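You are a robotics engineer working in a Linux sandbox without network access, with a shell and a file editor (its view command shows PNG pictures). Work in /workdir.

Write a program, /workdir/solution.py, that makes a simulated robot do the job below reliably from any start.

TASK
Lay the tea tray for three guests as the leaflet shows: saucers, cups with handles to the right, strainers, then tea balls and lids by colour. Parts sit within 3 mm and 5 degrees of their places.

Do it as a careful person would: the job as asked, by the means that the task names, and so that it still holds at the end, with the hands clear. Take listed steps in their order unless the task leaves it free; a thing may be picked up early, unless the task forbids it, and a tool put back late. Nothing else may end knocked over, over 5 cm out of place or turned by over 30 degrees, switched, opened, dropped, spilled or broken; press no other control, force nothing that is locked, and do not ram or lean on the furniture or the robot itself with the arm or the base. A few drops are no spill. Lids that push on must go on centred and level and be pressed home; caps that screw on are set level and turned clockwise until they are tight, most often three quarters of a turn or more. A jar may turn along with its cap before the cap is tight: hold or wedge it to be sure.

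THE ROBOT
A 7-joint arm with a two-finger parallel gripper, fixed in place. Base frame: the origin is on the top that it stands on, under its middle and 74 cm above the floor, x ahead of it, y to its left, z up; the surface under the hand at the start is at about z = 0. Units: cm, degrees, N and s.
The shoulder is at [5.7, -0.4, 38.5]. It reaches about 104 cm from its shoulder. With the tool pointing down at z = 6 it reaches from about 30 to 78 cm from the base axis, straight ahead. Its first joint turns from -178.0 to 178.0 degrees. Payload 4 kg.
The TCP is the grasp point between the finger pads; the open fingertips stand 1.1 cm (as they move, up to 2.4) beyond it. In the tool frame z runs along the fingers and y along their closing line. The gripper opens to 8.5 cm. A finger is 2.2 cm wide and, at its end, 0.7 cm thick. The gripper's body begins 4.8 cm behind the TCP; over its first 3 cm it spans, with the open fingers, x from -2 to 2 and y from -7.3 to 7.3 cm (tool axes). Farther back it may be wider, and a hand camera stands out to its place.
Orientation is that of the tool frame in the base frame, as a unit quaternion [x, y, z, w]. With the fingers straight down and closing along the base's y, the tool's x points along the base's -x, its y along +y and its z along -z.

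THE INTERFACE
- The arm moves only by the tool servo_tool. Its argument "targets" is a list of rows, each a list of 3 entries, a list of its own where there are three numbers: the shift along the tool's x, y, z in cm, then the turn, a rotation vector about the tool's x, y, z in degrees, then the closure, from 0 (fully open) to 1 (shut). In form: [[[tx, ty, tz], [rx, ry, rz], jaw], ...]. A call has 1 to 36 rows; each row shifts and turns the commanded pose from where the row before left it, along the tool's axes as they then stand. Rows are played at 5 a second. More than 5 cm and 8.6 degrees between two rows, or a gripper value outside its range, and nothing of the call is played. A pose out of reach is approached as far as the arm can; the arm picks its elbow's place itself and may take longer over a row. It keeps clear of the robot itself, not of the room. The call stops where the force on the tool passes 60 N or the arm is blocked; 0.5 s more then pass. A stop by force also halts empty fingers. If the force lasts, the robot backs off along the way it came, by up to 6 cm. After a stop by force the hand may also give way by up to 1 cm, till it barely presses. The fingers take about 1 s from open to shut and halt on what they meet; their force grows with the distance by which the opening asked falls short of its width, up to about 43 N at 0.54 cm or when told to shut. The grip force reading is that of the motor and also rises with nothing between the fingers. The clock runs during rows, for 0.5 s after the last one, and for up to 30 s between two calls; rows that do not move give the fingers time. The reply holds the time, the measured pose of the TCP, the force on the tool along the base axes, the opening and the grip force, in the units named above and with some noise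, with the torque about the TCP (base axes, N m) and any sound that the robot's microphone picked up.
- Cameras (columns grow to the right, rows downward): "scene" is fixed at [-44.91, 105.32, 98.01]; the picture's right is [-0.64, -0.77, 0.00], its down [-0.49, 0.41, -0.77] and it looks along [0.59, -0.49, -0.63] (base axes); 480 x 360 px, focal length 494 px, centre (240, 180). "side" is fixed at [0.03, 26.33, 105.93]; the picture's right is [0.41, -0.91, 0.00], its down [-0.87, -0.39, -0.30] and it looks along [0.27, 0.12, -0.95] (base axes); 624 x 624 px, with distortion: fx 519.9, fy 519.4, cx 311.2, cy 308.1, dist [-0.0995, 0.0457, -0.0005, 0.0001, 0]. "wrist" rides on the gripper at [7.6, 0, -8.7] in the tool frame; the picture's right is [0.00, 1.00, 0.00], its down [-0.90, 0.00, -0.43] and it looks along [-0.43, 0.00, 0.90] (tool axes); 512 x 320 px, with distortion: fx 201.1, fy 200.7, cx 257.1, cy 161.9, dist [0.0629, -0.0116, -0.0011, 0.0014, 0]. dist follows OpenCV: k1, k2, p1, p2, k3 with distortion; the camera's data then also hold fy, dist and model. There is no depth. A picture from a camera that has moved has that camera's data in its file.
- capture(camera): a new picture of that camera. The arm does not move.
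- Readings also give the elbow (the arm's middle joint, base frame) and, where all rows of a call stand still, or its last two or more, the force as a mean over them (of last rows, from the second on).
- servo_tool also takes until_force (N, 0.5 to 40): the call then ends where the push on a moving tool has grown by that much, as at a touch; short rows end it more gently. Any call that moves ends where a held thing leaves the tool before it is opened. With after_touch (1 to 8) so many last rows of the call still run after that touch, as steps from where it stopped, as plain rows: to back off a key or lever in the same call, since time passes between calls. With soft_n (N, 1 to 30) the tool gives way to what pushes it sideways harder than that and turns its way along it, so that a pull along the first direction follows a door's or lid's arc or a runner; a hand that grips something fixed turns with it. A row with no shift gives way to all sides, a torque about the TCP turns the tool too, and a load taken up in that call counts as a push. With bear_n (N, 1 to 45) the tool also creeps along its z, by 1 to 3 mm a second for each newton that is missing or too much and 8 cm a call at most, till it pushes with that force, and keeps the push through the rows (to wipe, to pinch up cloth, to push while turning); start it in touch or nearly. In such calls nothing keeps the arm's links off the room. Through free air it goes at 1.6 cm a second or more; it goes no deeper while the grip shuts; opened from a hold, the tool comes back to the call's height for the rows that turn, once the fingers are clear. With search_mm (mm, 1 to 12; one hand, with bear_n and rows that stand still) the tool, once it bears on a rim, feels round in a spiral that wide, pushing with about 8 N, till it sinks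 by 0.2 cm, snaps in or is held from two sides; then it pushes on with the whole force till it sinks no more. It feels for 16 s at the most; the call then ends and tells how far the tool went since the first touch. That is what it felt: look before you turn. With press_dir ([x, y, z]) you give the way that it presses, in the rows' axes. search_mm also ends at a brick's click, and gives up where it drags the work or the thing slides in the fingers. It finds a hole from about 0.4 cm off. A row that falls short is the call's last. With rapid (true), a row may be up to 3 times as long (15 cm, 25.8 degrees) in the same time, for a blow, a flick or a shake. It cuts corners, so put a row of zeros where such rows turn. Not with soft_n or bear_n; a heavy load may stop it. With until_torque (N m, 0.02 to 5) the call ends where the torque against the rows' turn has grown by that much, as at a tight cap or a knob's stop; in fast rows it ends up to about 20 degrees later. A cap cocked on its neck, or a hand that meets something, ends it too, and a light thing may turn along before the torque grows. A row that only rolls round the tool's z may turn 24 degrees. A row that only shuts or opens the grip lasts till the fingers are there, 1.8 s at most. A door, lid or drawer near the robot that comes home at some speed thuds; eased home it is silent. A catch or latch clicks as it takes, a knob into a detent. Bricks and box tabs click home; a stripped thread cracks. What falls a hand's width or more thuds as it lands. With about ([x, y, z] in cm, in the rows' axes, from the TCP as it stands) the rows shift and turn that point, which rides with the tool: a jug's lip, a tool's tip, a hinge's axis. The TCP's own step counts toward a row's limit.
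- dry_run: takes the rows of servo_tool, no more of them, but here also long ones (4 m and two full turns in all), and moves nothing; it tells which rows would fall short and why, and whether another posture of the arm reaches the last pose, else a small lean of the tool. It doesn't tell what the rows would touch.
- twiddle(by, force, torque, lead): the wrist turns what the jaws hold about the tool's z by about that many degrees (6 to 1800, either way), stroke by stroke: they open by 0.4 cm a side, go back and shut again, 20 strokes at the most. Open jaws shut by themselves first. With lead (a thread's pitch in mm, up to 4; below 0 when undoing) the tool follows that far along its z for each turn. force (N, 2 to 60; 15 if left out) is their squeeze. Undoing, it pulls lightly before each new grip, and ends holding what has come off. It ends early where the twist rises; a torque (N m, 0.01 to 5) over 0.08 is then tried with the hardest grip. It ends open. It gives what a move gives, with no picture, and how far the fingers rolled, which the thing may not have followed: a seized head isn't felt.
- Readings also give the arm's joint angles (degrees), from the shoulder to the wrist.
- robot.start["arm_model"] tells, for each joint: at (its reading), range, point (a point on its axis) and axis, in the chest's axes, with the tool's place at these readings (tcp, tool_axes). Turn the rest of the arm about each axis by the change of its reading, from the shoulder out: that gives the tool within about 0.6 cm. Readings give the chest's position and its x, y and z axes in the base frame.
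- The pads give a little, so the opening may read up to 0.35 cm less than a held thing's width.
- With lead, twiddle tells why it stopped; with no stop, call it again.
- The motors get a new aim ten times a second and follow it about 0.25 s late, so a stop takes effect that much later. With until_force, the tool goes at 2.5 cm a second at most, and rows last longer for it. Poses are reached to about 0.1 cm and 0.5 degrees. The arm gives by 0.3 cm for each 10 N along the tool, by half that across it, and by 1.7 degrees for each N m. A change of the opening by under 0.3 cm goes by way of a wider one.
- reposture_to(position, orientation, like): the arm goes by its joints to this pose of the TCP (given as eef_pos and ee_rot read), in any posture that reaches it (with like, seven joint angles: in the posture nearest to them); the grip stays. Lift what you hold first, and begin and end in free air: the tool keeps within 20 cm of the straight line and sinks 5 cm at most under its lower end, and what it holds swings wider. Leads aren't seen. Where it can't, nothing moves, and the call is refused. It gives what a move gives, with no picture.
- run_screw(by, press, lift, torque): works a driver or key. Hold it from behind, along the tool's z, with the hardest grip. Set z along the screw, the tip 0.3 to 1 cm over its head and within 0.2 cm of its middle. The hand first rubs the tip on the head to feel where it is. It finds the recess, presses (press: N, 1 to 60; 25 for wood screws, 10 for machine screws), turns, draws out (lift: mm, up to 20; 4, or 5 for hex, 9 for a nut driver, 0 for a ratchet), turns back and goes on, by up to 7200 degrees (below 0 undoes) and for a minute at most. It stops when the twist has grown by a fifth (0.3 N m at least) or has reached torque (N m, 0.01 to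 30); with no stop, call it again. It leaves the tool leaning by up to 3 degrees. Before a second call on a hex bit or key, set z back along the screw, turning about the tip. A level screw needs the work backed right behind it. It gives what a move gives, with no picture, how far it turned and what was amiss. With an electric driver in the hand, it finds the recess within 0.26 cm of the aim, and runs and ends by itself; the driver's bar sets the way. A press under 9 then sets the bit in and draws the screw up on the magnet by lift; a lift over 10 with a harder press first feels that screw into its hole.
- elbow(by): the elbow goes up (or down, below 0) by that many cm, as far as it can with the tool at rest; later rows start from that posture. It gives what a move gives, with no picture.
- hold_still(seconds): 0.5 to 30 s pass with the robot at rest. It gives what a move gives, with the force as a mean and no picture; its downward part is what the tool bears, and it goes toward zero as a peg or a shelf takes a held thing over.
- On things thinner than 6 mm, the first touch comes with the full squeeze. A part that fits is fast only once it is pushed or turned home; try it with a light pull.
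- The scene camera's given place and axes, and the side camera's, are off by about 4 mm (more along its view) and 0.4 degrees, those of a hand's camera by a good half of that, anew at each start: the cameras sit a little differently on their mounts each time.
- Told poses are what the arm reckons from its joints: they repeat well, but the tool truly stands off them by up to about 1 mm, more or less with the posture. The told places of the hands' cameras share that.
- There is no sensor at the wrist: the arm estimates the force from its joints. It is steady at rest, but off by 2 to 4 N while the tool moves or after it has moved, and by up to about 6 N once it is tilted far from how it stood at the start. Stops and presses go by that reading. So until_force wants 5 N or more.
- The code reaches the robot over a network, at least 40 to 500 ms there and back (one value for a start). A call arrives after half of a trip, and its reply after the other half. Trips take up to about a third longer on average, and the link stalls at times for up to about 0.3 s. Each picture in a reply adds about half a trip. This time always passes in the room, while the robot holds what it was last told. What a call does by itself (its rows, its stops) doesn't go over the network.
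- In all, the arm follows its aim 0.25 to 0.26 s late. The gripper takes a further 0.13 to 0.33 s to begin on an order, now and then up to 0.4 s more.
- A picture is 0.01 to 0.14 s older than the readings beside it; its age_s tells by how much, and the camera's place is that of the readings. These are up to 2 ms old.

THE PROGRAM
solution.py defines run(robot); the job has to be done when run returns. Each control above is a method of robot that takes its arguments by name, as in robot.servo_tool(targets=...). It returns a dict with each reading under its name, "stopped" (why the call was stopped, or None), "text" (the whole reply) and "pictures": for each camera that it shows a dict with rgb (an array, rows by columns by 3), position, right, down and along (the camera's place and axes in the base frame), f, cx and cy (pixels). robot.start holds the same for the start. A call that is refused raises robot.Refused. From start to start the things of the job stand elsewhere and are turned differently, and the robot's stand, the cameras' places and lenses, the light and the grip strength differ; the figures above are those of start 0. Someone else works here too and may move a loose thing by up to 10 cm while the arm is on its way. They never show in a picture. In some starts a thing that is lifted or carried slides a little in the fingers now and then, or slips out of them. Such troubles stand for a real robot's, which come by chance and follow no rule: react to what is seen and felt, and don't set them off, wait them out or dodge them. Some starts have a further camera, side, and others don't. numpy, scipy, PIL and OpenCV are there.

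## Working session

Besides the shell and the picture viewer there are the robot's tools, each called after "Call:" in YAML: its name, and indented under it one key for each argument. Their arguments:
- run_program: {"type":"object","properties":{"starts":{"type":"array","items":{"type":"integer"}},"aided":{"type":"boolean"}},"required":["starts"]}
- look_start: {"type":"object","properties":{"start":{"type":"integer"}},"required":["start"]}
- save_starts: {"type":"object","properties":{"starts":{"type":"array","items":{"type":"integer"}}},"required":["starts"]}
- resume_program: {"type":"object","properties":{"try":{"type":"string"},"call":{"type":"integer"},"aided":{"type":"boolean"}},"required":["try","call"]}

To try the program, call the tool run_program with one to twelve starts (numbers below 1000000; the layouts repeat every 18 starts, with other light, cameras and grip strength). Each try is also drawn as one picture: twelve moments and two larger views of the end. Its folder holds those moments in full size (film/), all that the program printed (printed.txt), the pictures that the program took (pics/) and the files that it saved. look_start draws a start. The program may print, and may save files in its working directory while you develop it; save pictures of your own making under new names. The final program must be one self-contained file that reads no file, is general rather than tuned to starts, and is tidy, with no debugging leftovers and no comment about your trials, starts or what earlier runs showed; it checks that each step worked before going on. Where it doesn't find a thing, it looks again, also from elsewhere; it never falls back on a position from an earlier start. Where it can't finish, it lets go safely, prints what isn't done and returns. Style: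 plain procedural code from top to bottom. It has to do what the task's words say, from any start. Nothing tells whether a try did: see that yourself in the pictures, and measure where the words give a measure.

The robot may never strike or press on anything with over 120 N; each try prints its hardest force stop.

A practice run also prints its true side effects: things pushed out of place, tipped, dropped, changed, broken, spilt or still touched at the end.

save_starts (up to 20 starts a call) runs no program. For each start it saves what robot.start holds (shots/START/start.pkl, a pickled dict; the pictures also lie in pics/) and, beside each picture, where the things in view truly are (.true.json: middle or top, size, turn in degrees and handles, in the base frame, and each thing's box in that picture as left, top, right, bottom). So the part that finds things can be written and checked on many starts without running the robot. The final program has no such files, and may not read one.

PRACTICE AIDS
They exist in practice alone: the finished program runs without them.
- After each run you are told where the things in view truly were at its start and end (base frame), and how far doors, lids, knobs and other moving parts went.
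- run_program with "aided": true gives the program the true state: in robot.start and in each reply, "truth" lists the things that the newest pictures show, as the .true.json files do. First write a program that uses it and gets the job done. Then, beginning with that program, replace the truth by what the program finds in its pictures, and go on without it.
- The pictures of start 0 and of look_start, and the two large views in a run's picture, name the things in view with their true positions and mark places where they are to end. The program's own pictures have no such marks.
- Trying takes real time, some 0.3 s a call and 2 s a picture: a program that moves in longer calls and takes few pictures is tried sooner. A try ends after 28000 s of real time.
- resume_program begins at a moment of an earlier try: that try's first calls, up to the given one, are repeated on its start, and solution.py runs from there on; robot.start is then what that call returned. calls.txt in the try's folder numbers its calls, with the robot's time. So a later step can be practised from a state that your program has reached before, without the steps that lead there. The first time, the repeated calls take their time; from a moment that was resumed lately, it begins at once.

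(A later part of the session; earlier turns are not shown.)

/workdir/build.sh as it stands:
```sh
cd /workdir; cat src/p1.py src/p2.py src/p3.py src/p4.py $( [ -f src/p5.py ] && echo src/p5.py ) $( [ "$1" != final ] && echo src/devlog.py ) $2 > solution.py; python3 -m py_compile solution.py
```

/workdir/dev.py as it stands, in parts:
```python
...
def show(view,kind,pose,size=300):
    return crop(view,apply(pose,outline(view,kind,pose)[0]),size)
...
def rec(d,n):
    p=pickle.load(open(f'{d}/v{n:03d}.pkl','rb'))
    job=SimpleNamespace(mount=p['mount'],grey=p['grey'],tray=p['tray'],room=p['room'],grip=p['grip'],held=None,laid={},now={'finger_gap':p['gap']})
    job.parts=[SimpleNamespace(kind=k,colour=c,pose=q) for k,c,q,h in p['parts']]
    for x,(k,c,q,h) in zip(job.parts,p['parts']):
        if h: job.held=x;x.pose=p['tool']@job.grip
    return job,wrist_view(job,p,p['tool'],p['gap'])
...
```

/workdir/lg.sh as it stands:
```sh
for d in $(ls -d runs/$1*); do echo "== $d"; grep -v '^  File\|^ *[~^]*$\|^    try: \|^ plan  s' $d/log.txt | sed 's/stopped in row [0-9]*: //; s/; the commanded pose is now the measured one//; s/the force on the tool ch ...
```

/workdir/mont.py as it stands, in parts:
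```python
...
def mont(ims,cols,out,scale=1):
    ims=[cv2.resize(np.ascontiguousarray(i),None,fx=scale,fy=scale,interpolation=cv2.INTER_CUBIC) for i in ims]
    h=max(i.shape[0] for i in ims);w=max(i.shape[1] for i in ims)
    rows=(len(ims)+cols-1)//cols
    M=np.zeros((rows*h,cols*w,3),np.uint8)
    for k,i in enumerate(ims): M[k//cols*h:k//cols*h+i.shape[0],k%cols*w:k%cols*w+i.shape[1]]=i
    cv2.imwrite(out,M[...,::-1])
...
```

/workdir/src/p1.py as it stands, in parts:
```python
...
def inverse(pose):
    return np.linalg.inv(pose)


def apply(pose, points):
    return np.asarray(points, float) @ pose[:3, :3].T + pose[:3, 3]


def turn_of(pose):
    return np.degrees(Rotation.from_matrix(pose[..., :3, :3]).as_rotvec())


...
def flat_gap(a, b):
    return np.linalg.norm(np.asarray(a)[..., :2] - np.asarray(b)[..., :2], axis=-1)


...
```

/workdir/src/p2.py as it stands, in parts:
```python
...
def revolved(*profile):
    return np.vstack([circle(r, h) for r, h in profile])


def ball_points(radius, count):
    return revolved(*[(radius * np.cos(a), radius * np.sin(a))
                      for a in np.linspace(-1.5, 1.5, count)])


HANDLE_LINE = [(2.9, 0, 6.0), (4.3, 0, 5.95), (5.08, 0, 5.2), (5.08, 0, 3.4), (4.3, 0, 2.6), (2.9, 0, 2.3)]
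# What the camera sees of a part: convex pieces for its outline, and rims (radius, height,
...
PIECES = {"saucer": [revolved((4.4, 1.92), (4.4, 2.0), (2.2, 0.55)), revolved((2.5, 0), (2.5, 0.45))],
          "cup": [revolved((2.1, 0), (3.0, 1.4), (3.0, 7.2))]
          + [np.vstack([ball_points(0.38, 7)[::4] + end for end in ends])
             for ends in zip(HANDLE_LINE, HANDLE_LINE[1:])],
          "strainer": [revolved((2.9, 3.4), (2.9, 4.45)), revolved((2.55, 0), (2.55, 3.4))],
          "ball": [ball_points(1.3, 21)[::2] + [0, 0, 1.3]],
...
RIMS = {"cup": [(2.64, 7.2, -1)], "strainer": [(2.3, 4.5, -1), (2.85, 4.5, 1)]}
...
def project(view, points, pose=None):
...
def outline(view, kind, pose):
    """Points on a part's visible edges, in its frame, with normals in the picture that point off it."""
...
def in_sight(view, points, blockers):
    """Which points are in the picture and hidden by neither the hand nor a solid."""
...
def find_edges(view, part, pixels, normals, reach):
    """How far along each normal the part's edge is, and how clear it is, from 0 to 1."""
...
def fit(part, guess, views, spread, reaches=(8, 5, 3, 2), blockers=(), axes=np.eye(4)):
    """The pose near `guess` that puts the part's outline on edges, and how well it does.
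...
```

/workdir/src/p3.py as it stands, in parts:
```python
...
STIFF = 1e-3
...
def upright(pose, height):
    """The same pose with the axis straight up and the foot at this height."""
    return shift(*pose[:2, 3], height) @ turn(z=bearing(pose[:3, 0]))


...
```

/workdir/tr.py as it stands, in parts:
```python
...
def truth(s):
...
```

```bash
cd /workdir && sh lg.sh 011 | cut -c1-190; cat ov.py; cat src/x1.py src/x2.py; cat t6.py; cat mont.py tr.py; ls runs
```

```text
== runs/011_start0
survey [-0.09 0.13 0.07] [-0.01 -0.18 -0.19] [37.73 40.09 0.9 ] []
TAKE saucer
 refit saucer v8 score 0.99 seen 1.00 moved [-0. -0.04 0.1 ] err [0.14 0.04 0.1 ] tilt 0.0/0
 took, gap 8.32 force 41.7 t 59.5
 held v9 score 0.99 seen 0.85 dgrip [0.01 0.04 0.07] [ 0.08 -0.33 0. ] err [0.09 0.06 0.13] tilt 0.5/0 gap 8.32
 tray v9 score 0.84 seen 1.32 [37.67 40.01 0.9 ] -89.93
 held v10 score 0.99 seen 0.85 dgrip [ 0.04 0. -0.06] [-0.04 -0.06 -0. ] err [ 0.09 -0.04 0.09] tilt 0.3/0 gap 8.32
 release ("touch; the commanded pose now lies on the row's line, as far along as the tool got", (0.1151403542469307)) [-2.1, 0.1, 0.6] [ 60. 58. 4. -60. -1. -0.]
 refit saucer v11 score 0.98 seen 1.00 moved [0.02 0.09 0.08] err [0.07 0. 0.08] tilt 0.0/0
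TAKE saucer
 refit saucer v12 score 0.99 seen 1.00 moved [ 0.02 -0.06 0.11] err [0.13 0.01 0.11] tilt 0.0/0
 took, gap 8.29 force 41.0 t 93.7
 held v13 score 1.00 seen 0.85 dgrip [0.08 0.01 0.04] [-0.06 0.16 -0.01] err [0.07 0. 0.1 ] tilt 0.1/0 gap 8.29
 tray v13 score 0.83 seen 1.68 [37.65 40.05 0.9 ] -89.71
 held v14 score 0.99 seen 0.85 dgrip [-0.03 0.03 -0. ] [-0.04 -0.24 -0.01] err [0.06 0.01 0.13] tilt 0.2/0 gap 8.29
 release ("touch; the commanded pose now lies on the row's line, as far along as the tool got", (0.08705266869158113)) [-0.7, 0.8, -1.7] [ 54. 49. 4. -54. -8. -6.]
 refit saucer v15 score 0.99 seen 1.00 moved [0.02 0.04 0.09] err [ 0.07 -0.01 0.09] tilt 0.0/0
TAKE saucer
 refit saucer v16 score 0.99 seen 1.00 moved [ 0.02 -0. 0.11] err [ 0.11 -0.01 0.11] tilt 0.0/0
 took, gap 8.32 force 41.7 t 128.6
 held v17 score 1.00 seen 0.84 dgrip [0.04 0.01 0.07] [-0.07 0.46 -0.03] err [-0. -0.01 0.09] tilt 0.3/0 gap 8.32
 tray v17 score 0.96 seen 0.55 [37.54 40.05 0.9 ] -89.71
 held v18 score 0.99 seen 0.84 dgrip [ 0.03 -0.03 -0.04] [-0.02 -0.48 -0. ] err [0.12 0.02 0.1 ] tilt 0.6/1 gap 8.32
 release ("touch; the commanded pose now lies on the row's line, as far along as the tool got", (0.12974463197050534)) [1.4, -0.4, 0.4] [ 46. 41. 4. -45. -14. -14.]
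 refit saucer v19 score 0.98 seen 1.00 moved [-0.02 0.03 0.11] err [0.08 0.08 0.11] tilt 0.0/0
 plan yellow cup [31.63 3.36 0.9 ] cost 0.73 polar [ 7. 26. 7. -75. 0. -0.]
TAKE yellow cup
 refit yellow cup v20 score 0.84 seen 1.00 moved [0.02 0.1 0.06] err [0.04 0.08 0.06] tilt 0.0/0 yaw -0.7
 took, gap 5.99 force 40.9 t 162.5
 held v21 score 0.84 seen 0.75 dgrip [-0.09 -0.11 0.02] [ 0.41 -0.87 -2.31] err [-0.07 0.19 -0.06] tilt 1.1/0 yaw -0.6 gap 5.96
 refit saucer v21 score 0.99 seen 0.70 moved [0. 0.02 0.04] err [0.08 0.02 0.12] tilt 0.0/0
 held v22 score 0.89 seen 0.75 dgrip [-0.02 0.03 0.03] [-0.01 -0.28 0.08] err [-0.09 0.17 0.02] tilt 0.5/1 yaw -1.4 gap 5.96
 release ("touch; the commanded pose now lies on the row's line, as far along as the tool got", (-0.06377317907197089)) [-0.5, 0.0, -0.1] [ 58. 60. 9. -108. -1. 1.]
 refit yellow cup v23 score 0.88 seen 1.00 moved [ 0.07 -0.02 -0.01] err [0.07 0.05 0.1 ] tilt 0.0/0 yaw -0.1
 plan red cup [42.41 17.53 0.9 ] cost 0.46 polar [ 26. 40. 7. -74. 0. -0.]
TAKE red cup
 refit red cup v24 score 0.83 seen 1.00 moved [-0.07 0.01 0.05] err [0.02 0.09 0.05] tilt 0.0/0 yaw -0.9
 took, gap 5.99 force 42.4 t 197.7
 held v25 score 0.84 seen 0.73 dgrip [-0.08 -0.17 -0.01] [ 0.84 -0.68 0.54] err [0. 0.1 0.02] tilt 0.9/0 yaw -1.5 gap 5.99
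 refit saucer v25 score 0.98 seen 0.86 moved [0.03 0. 0.05] err [ 0.1 -0.01 0.14] tilt 0.0/0
 held v26 score 0.88 seen 0.74 dgrip [-0.04 0. 0.02] [ 0.07 -0.29 -0.03] err [ 0.02 0.13 -0.05] tilt 0.2/1 yaw -1.6 gap 5.99
 release ("touch; the commanded pose now lies on the row's line, as far along as the tool got", (-0.07122319197573646)) [-0.3, -0.2, 0.9] [ 52. 51. 9. -99. -0. 1.]
 refit red cup v27 score 0.87 seen 1.00 moved [-0.04 -0.03 -0.01] err [0.08 0.11 0.13] tilt 0.0/0 yaw 0.2
 plan green cup [54.51 11.17 0.9 ] cost 0.80 polar [13. 50. 7. 16. -0. 0.]
TAKE green cup
 refit green cup v28 score 0.43 seen 1.00 moved [ 0.49 0.25 -0.08] err [0.3 0.22 0.82] tilt 0.0/0 yaw -1.2
!! take: the cup is not where it was
 plan green cup [54.74 11.17 0. ] cost 0.84 polar [13. 50. 6. 17. -0. 0.]
TAKE green cup
 refit green cup v31 score 0.87 seen 1.00 moved [-0.01 0. 0.02] err [ 0.02 -0.01 0.02] tilt 0.0/0 yaw -0.1
 took, gap 5.99 force 41.1 t 251.3
 held v32 score 0.85 seen 0.73 dgrip [-0.46 -0.12 0.08] [ 0.5 -1.88 0.18] err [ 0.1 0.38 -0.11] tilt 2.1/0 yaw -0.1 gap 5.99
 refit saucer v32 score 0.98 seen 0.90 moved [ 0.07 -0. 0.04] err [0.15 0.07 0.16] tilt 0.0/0
 held v33 score 0.91 seen 0.73 dgrip [-0.01 -0.03 0. ] [ 0.4 -0.44 -0.05] err [ 0.11 0.31 -0.13] tilt 0.5/2 yaw 0.3 gap 5.99
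 release ("touch; the commanded pose now lies on the row's line, as far along as the tool got", (-0.18460119483443904)) [-0.7, 0.2, -1.4] [ 43. 43. 9. -132. -1. 2.]
 refit green cup v34 score 0.86 seen 1.00 moved [ 0.01 -0.22 0.01] err [0.06 0. 0.17] tilt 0.0/0 yaw -0.1
TAKE strainer
 refit strainer v35 score 0.90 seen 1.00 moved [0.01 0.01 0.08] err [0.14 0.02 0.03] tilt 0.0/0
 took, gap 5.68 force 41.0 t 287.7
 held v36 score 0.92 seen 0.70 dgrip [-0.13 0.08 0. ] [ 0.16 -0.93 -0. ] err [0.08 0.01 0.05] tilt 1.1/0 gap 5.68
 refit yellow cup v36 score 0.89 seen 0.78 moved [ 0.04 -0.03 -0. ] err [0.13 0.02 0.1 ] tilt 0.0/0 yaw 0.7
 held v37 score 0.93 seen 0.70 dgrip [-0.01 0.01 -0.02] [-0.05 0.09 -0. ] err [0.08 0.01 0.11] tilt 0.2/1 gap 5.68
 release ("touch; the commanded pose now lies on the row's line, as far along as the tool got", (-0.21139453630659588)) [-1.1, -1.8, -1.1] [58. 60. 12. 3. -0. -0.]
 refit strainer v38 score 0.88 seen 1.00 moved [ 0.09 0.11 -0.04] err [0.18 0.18 0.32] tilt 0.0/0
TAKE strainer
 refit strainer v39 score 0.95 seen 1.00 moved [0.01 0.04 0.09] err [0.16 0.05 0.04] tilt 0.0/0
 took, gap 5.8 force 41.9 t 323.5
 held v40 score 0.91 seen 0.73 dgrip [-0.13 0.1 0.04] [-0.21 -0.98 0.05] err [ 0.08 -0. 0.06] tilt 0.9/0 gap 5.8
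 refit red cup v40 score 0.87 seen 0.95 moved [ 0.07 -0. 0.01] err [0.15 0.11 0.14] tilt 0.0/0 yaw -0.1
 held v41 score 0.90 seen 0.73 dgrip [-0.1 -0.02 0.08] [-0.19 -0.41 0.04] err [ 0.05 -0.07 0. ] tilt 0.4/1 gap 5.8
 release ("touch; the commanded pose now lies on the row's line, as far along as the tool got", (-0.3101472279431263)) [-0.4, -0.3, -1.5] [52. 52. 12. 3. -0. 10.]
 refit strainer v42 score 0.92 seen 1.00 moved [ 0.23 0.21 -0.06] err [0.16 0.17 0.32] tilt 0.0/0
TAKE strainer
 refit strainer v43 score 0.93 seen 1.00 moved [ 0.05 -0.01 0.08] err [0.17 0. 0.03] tilt 0.0/0
 took, gap 5.77 force 42.0 t 359.0
 held v44 score 0.79 seen 0.79 dgrip [-0.29 0.06 0.18] [ 0.26 -1.01 -0.11] err [-0.05 -0.08 0. ] tilt 1.2/0 gap 5.77
 refit green cup v44 score 0.88 seen 1.00 moved [ 0.04 0.05 -0.01] err [0.07 0.05 0.15] tilt 0.0/0 yaw -1.1
 held v45 score 0.88 seen 0.76 dgrip [ 0.03 -0.01 0.04] [-0.13 -0.09 0.05] err [-0.12 -0.14 -0.08] tilt 0.2/2 gap 5.77
 release ("touch; the commanded pose now lies on the row's line, as far along as the tool got", (-0.3884452693467235)) [-0.5, -1.9, -1.8] [43. 44. 12. -1. 1. 23.]
 refit strainer v46 score 0.91 seen 1.00 moved [ 0.2 0.3 -0.1] err [0.2 0.2 0.3] tilt 0.0/0
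 plan yellow ball [17.21 61.45 1.04] cost 0.46 polar [80. 62. 4. -2. 0. 0.]
TAKE yellow ball
 refit yellow ball v47 score 0.99 seen 1.00 moved [-0. -0. -0.] err [0.11 0.05 0.14] tilt 0.0/0
!! take: the ball is not in the fingers
Traceback (most recent call last):
ValueError: attempt to get argmin of an empty sequence
cpu 16.949172330000003
exec(open('dev.py').read())
d=glob.glob('runs/'+sys.argv[1]+'*')[0];cols=int(sys.argv[2]);k=float(sys.argv[3])
mont([overlay(*rec(d,int(n)),k) for n in sys.argv[4:]],cols,'pics/m.png')

def tp(things):
    out=[]
    for t in things:
        n=t['name'];k=n.split()[-1]
        if k not in RADIUS: continue
        c=n.split()[0] if n.split()[0] in COLOURS else None
        pose=shift(*t['centre'])@turn(z=t['yaw'] if k=='cup' else 0)@shift(-1.25 if k=='cup' else 0,0,-HEIGHT[k]/2)
        out.append(SimpleNamespace(kind=k,colour=c,pose=pose))
    return out
def truejob(robot):
    T=robot.start['truth'];t=[t for t in T if 'tray' in t['name']][0]
    room=shift(*t['centre'][:2])@turn(z=t['yaw'])@shift(y=-.17)
    return SimpleNamespace(robot=robot,now=robot.start,jaw=0.0,held=None,grip=None,parts=tp(T),laid={},mount=np.eye(4),grey=grey_of([robot.start["pictures"]["wrist"]]),room=room,tray=room@shift(z=.9))
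def run(robot):
    job=truejob(robot)
    balls=[p for p in job.parts if p.kind=='ball'];st=sorted([p for p in job.parts if p.kind=='strainer'],key=lambda p:-p.pose[0,3])[0]
    for g in (4.2,3.0,2.6,2.2,3.0,2.45):
        set_gap(job,g);print('free',g,job.now['finger_gap'],job.now['grip_force'])
    for n,b in enumerate(balls[:2]):
        hold=grasp('ball',bearing(b.pose[:3,3]-SHOULDER),0)
        travel(job,shift(z=5)@b.pose@hold,4.2);move(job,b.pose@hold,1)
        for g in ((2.6,2.55,2.5,2.45,2.4,2.35,2.3,2.25,2.2,2.1,2.0) if n==0 else (2.5,)):
            set_gap(job,g);print(b.colour,g,job.now['finger_gap'],job.now['grip_force'])
            if job.now['finger_gap']<g+.02 and g<2.4: break
        if n==0: set_gap(job,4.2);move(job,shift(z=5)@b.pose@hold);continue
        job.held,job.grip=b,inverse(hold);rise(job);print('lifted',job.now['finger_gap'],job.now['grip_force'])
        goal=shift(0.5,0,4.5+.25-.85)@st.pose@grasp('ball',bearing(st.pose[:3,3]-SHOULDER),0)
        travel(job,shift(z=4)@goal);look(job);move(job,goal,1);look(job);job.held=None;set_gap(job,4.2);move(job,shift(z=4)@goal);look(job)
        print(st.pose[:3,3],[t['centre'] for t in STATE['truth'] if t['name']==b.colour+' tea ball'])
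exec(open('dev.py').read())
for d in sys.argv[1:]:
    s=int(d.split('start')[1])
    job,vs=load_views(d,s);calib(job,vs);job.room=shift(z=-.9)@job.tray
    job.parts=new_parts();t0=time.time();find_parts(job,vs);print(s,'time',round(time.time()-t0),'mount',job.mount[:3,3],turn_of(job.mount),job.tray[:2,3])
    compare(job,true_parts(truth(s%18)),vs,True)
import sys,pickle,cv2,numpy as np
def load(f):
    if f.endswith('.pkl'): return pickle.load(open(f,'rb'))['rgb']
    return cv2.imread(f)[...,::-1]
def mont(ims,cols,out,scale=1):
    ims=[cv2.resize(np.ascontiguousarray(i),None,fx=scale,fy=scale,interpolation=cv2.INTER_CUBIC) for i in ims]
    h=max(i.shape[0] for i in ims);w=max(i.shape[1] for i in ims)
    rows=(len(ims)+cols-1)//cols
    M=np.zeros((rows*h,cols*w,3),np.uint8)
    for k,i in enumerate(ims): M[k//cols*h:k//cols*h+i.shape[0],k%cols*w:k%cols*w+i.shape[1]]=i
    cv2.imwrite(out,M[...,::-1])
if __name__=='__main__':
    mont([load(f) for f in sys.argv[3:]],int(sys.argv[1]),'pics/m.png',float(sys.argv[2]))
import json,glob,pickle
def truth(s):
    best={}
    out=[]
    for c in ['side','scene','wrist']:
        try: d=json.load(open(f'shots/{s}/pics/000_{c}.true.json'))
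        except: continue
        for t in d['things']:
            k=(t['name'],tuple(t.get('centre',[])))
            if k not in best: best[k]=t; out.append(t)
    return out
if __name__=='__main__':
  for s in range(18):
    d=pickle.load(open(f'shots/{s}/start.pkl','rb'))
    print('==',s,d['eef_pos'],d['ee_rot'],d['joint angles'],list(d['pictures']))
    for t in sorted(truth(s),key=lambda t:t['name'].split()[-1]): print('   ',t['name'],t['centre'],t['size'],t['yaw'],t['tilt'],t['foot_top_z'],{k:v for k,v in t.items() if k not in('name','centre','size','yaw','tilt','foot_top_z','box')} or '')
002_start1
003_start0
004_start10
005_start0
006_start0
007_start0
007_start2
008_start19
008_start20
008_start23
008_start25
008_start27
008_start30
009_start0
010_start0
011_start0
012_start0
012_start22
```

View /workdir/start0/pics/000_scene.png

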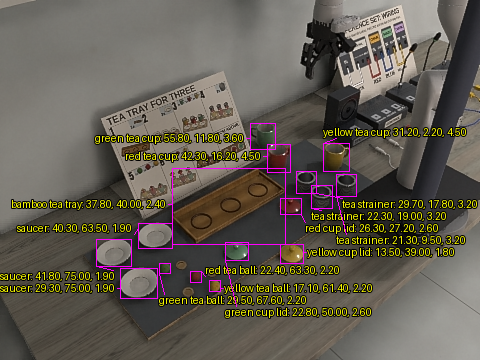

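```bash
cd /workdir && python3 - <<'E'
import re
s=open('src/p2.py').read()
s=s.replace("HANDLE_LINE = [(2.9, 0, 6.0), (4.3, 0, 5.95), (5.08, 0, 5.2), (5.08, 0, 3.4), (4.3, 0, 2.6), (2.9, 0, 2.3)]",
"HANDLE_LINE = [(2.9, 0, 5.95), (4.3, 0, 5.9), (4.85, 0, 5.6), (5.13, 0, 4.9), (5.1, 0, 3.9),\n               (4.85, 0, 3.2), (4.0, 0, 2.8), (2.9, 0, 2.45)]")
s=s.replace('"strainer": [revolved((2.9, 3.4), (2.9, 4.45)), revolved((2.55, 0), (2.55, 3.4))]','"strainer": [revolved((2.9, 3.65), (2.9, 4.45)), revolved((2.0, 0), (2.4, 0.4), (2.4, 3.65))]')
open('src/p2.py','w').write(s)
E
cat > t13.py <<'E'
exec(open('dev.py').read())
d='runs/011_start0'
ims=[]
for n in (36,40,44,45,21,32):
    job,v=rec(d,n);p=job.held
    ims.append(show(v,p.kind,p.pose,380))
mont(ims,3,'pics/m.png')
E
python3 t13.py
```

```text
(no output)
```

View /workdir/pics/m.png

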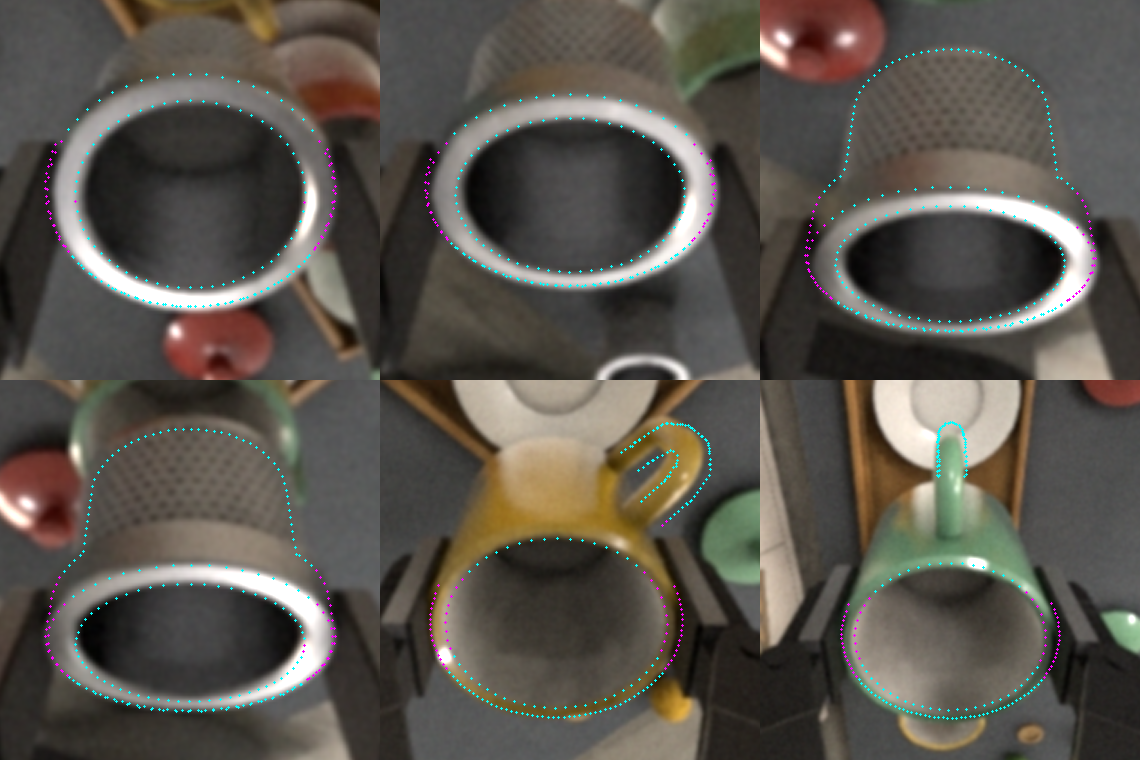

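```bash
cd /workdir && cat > t14.py <<'E'
exec(open('dev.py').read())
from scipy.optimize import minimize
d='runs/011_start0'
def measure(items):
    tot=[];out=[]
    for job,v,p,pose in items:
        ax=v.tool
        r=fit(p,pose,[v],[.5,.5,.5,STIFF,STIFF,3 if p.kind=='cup' else STIFF],(4,2),(),np.eye(4))
        pts,nr=outline(v,p.kind,r.pose);k=in_sight(v,apply(r.pose,pts),())
        px=project(v,apply(r.pose,pts[k]));o,w=find_edges(v,p,px,nr[k],3)
        tot.append((w*np.log1p((o/.6)**2)).sum()/w.sum())
        r2=fit(p,r.pose,[v],[.5,.5,.5,20,20,3 if p.kind=='cup' else STIFF],(2,2),(),v.tool)
        out.append(np.r_[turn_of(inverse(v.tool)@r2.pose@inverse(r.pose)@v.tool)[:2],r.score,(inverse(v.tool)@r.pose-inverse(v.tool)@pose)[:3,3]])
    return np.mean(tot),np.array(out)
def items(ns,kind):
    out=[]
    for n in ns:
        job,v=rec(d,n)
        p=job.held if job.held and job.held.kind==kind else min([q for q in job.parts if q.kind==kind],key=lambda q:flat_gap(q.pose[:3,3],v.tool[:3,3]))
        out.append((job,v,p,upright(p.pose,p.pose[2,3])))
    return out
if sys.argv[1]=='s':
    I=items((35,36,39,40,43,44),'strainer')
    def setp(x):
        PIECES['strainer']=[revolved((x[0],x[1]),(x[0],x[2])),revolved((x[3],0),(x[4],x[5]),(x[4],x[1]))]
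        RIMS['strainer']=[(x[6],4.5,-1),(x[7],4.5,1)]
    x=np.array([2.9,3.65,4.45,2.0,2.4,.4,2.3,2.85])
else:
    I=items((20,21,24,25,31,32),'cup')
    base=PIECES['cup']
    def setp(x):
        H=[(a+x[4]*(a>3),0,c+x[5]) for a,_,c in HANDLE_LINE]
        PIECES['cup']=[revolved((2.1,0),(3,1.4),(x[0],x[1]))]+[np.vstack([ball_points(x[6],7)[::4]+e for e in ends]) for ends in zip(H,H[1:])]
        RIMS['cup']=[(x[2],x[3],-1)]
    x=np.array([3.0,7.2,2.64,7.2,0,0,.38])
def f(x): setp(x);return measure(I)[0]
setp(x);b,o=measure(I);print(b);print(o)
for step in (.08,.04,.02):
  for _ in range(2):
    for i in range(len(x)):
        for s in (step,-step):
            y=x.copy();y[i]+=s;c=f(y)
            if c<b: b,x=c,y;break
print(x,b);setp(x);print(measure(I)[1])
E
(python3 t14.py s > /tmp/a.txt &  python3 t14.py c > /tmp/b.txt; wait); cat /tmp/a.txt /tmp/b.txt
```

```text
0.48106278031338245
[[-0.49 -1.82  0.92  0.08 -0.02 -0.21]
 [ 0.25 -2.54  0.85 -0.06  0.08 -0.  ]
 [-0.53 -0.57  0.96  0.06 -0.03 -0.2 ]
 [-0.24 -1.34  0.89 -0.05  0.09 -0.01]
 [-0.16 -0.79  0.94  0.03  0.03 -0.18]
 [ 0.19 -0.27  0.8  -0.01  0.07 -0.12]]
[2.84 3.71 4.51 2.16 2.6  0.42 2.32 2.85] 0.3424385921751232
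[[-0.54 -0.73  0.94  0.09 -0.03 -0.25]
 [ 0.49 -1.56  0.89 -0.06  0.09 -0.02]
 [-0.49  0.19  0.96  0.06 -0.03 -0.21]
 [-0.13 -0.5   0.91 -0.04  0.09 -0.02]
 [-0.13 -0.1   0.95  0.03  0.03 -0.19]
 [ 0.13 -0.27  0.84 -0.08  0.09 -0.03]]
0.7216672350599022
[[ 0.61 -0.63  0.85 -0.02 -0.06 -0.15]
 [ 0.65 -0.56  0.77  0.01 -0.06 -0.  ]
 [ 1.58 -0.75  0.84 -0.01  0.04 -0.13]
 [ 1.31 -0.23  0.77 -0.01 -0.07 -0.03]
 [ 1.37 -0.4   0.88  0.   -0.01 -0.04]
 [ 0.23 -1.21  0.8  -0.07 -0.1  -0.09]]
[ 3.    7.18  2.66  7.18 -0.1  -0.14  0.4 ] 0.5902279103850367
[[ 0.04 -0.11  0.89 -0.05 -0.05 -0.14]
 [ 0.67  0.19  0.84  0.07 -0.05 -0.06]
 [ 1.14 -0.05  0.87 -0.03  0.04 -0.11]
 [ 0.64  0.46  0.78  0.02 -0.06 -0.07]
 [ 1.15  0.3   0.9  -0.01 -0.01 -0.04]
 [ 0.69 -1.66  0.83 -0.13 -0.1  -0.06]]
```

```bash
cd /workdir && cat runs/012_start0/printed.txt; echo; cat runs/012_start22/printed.txt; python3 - <<'E'
from tr import truth
for s in (0,2,14):
    print(s,[(t['name'],t['centre'],t['size'],t['tilt']) for t in truth(s) if t['name'].split()[-1] not in('saucer','strainer','lid') ])
E
```

```text
free 4.2 4.28 0.0
free 3.0 2.97 0.0
free 2.6 2.55 0.1
free 2.2 2.16 0.0
free 3.0 2.97 0.0
free 2.45 2.49 0.2
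yellow 2.6 2.6 0.7
yellow 2.55 2.6 0.3
yellow 2.5 2.6 0.0
yellow 2.45 2.52 3.7
yellow 2.4 2.52 2.7
yellow 2.35 2.35 0.1
red 2.5 2.55 1.5
lifted 2.55 1.6
[29.7  17.8   0.95] [[30.1, 17.8, 2.6]]

free 4.2 4.16 0.0
free 3.0 2.97 0.2
free 2.6 2.57 0.1
free 2.2 2.16 0.0
free 3.0 2.97 0.1
free 2.45 2.48 0.1
yellow 2.6 2.59 0.0
yellow 2.55 2.59 0.3
yellow 2.5 2.59 0.7
yellow 2.45 2.57 0.9
yellow 2.4 2.51 3.0
yellow 2.35 2.51 4.0
yellow 2.3 2.48 5.4
yellow 2.25 2.48 6.1
yellow 2.2 2.48 6.8
yellow 2.1 2.43 10.9
yellow 2.0 2.43 10.6
red 2.5 2.57 0.4
lifted 2.57 0.3
[30.7  19.7   0.95] [[31.3, 19.5, 2.6]]
0 [('bamboo tea tray', [37.8, 40.0, 2.4], [32.5, 11.5, 3.0], 0), ('yellow tea cup', [31.2, 2.2, 4.5], [8.5, 6.0, 7.2], 0), ('yellow tea ball', [17.1, 61.4, 2.2], [2.6, 2.6, 2.6], 0), ('red tea cup', [42.3, 16.2, 4.5], [8.5, 6.0, 7.2], 0), ('red tea ball', [22.4, 63.3, 2.2], [2.6, 2.6, 2.6], 0), ('green tea cup', [55.8, 11.8, 3.6], [8.5, 6.0, 7.2], 0), ('green tea ball', [29.5, 67.6, 2.2], [2.6, 2.6, 2.6], 0)]
2 [('bamboo tea tray', [55.0, 1.6, 2.4], [32.5, 11.5, 3.0], 0), ('yellow tea cup', [24.4, -19.5, 4.5], [8.5, 6.0, 7.2], 0), ('yellow tea ball', [52.3, 32.7, 1.3], [2.6, 2.6, 2.6], 0), ('red tea cup', [41.4, -21.6, 4.5], [8.5, 6.0, 7.2], 0), ('red tea ball', [62.3, 37.8, 2.2], [2.6, 2.6, 2.6], 125), ('green tea cup', [41.0, -36.7, 3.7], [8.5, 6.0, 7.2], 90), ('green tea ball', [64.9, 24.9, 2.4], [2.6, 2.6, 2.6], 0)]
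14 [('bamboo tea tray', [37.8, 30.0, 2.4], [32.5, 11.5, 3.0], 0), ('yellow tea cup', [25.0, -15.3, 2.3], [8.5, 6.0, 7.2], 90), ('yellow tea ball', [15.9, 50.1, 2.2], [2.6, 2.6, 2.6], 0), ('red tea cup', [42.3, 6.2, 4.5], [8.5, 6.0, 7.2], 0), ('red tea ball', [16.7, 56.4, 2.2], [2.6, 2.6, 2.6], 0), ('green tea cup', [48.5, -10.5, 4.5], [8.5, 6.0, 7.2], 0), ('green tea ball', [27.0, 56.0, 2.2], [2.6, 2.6, 2.6], 0)]
```

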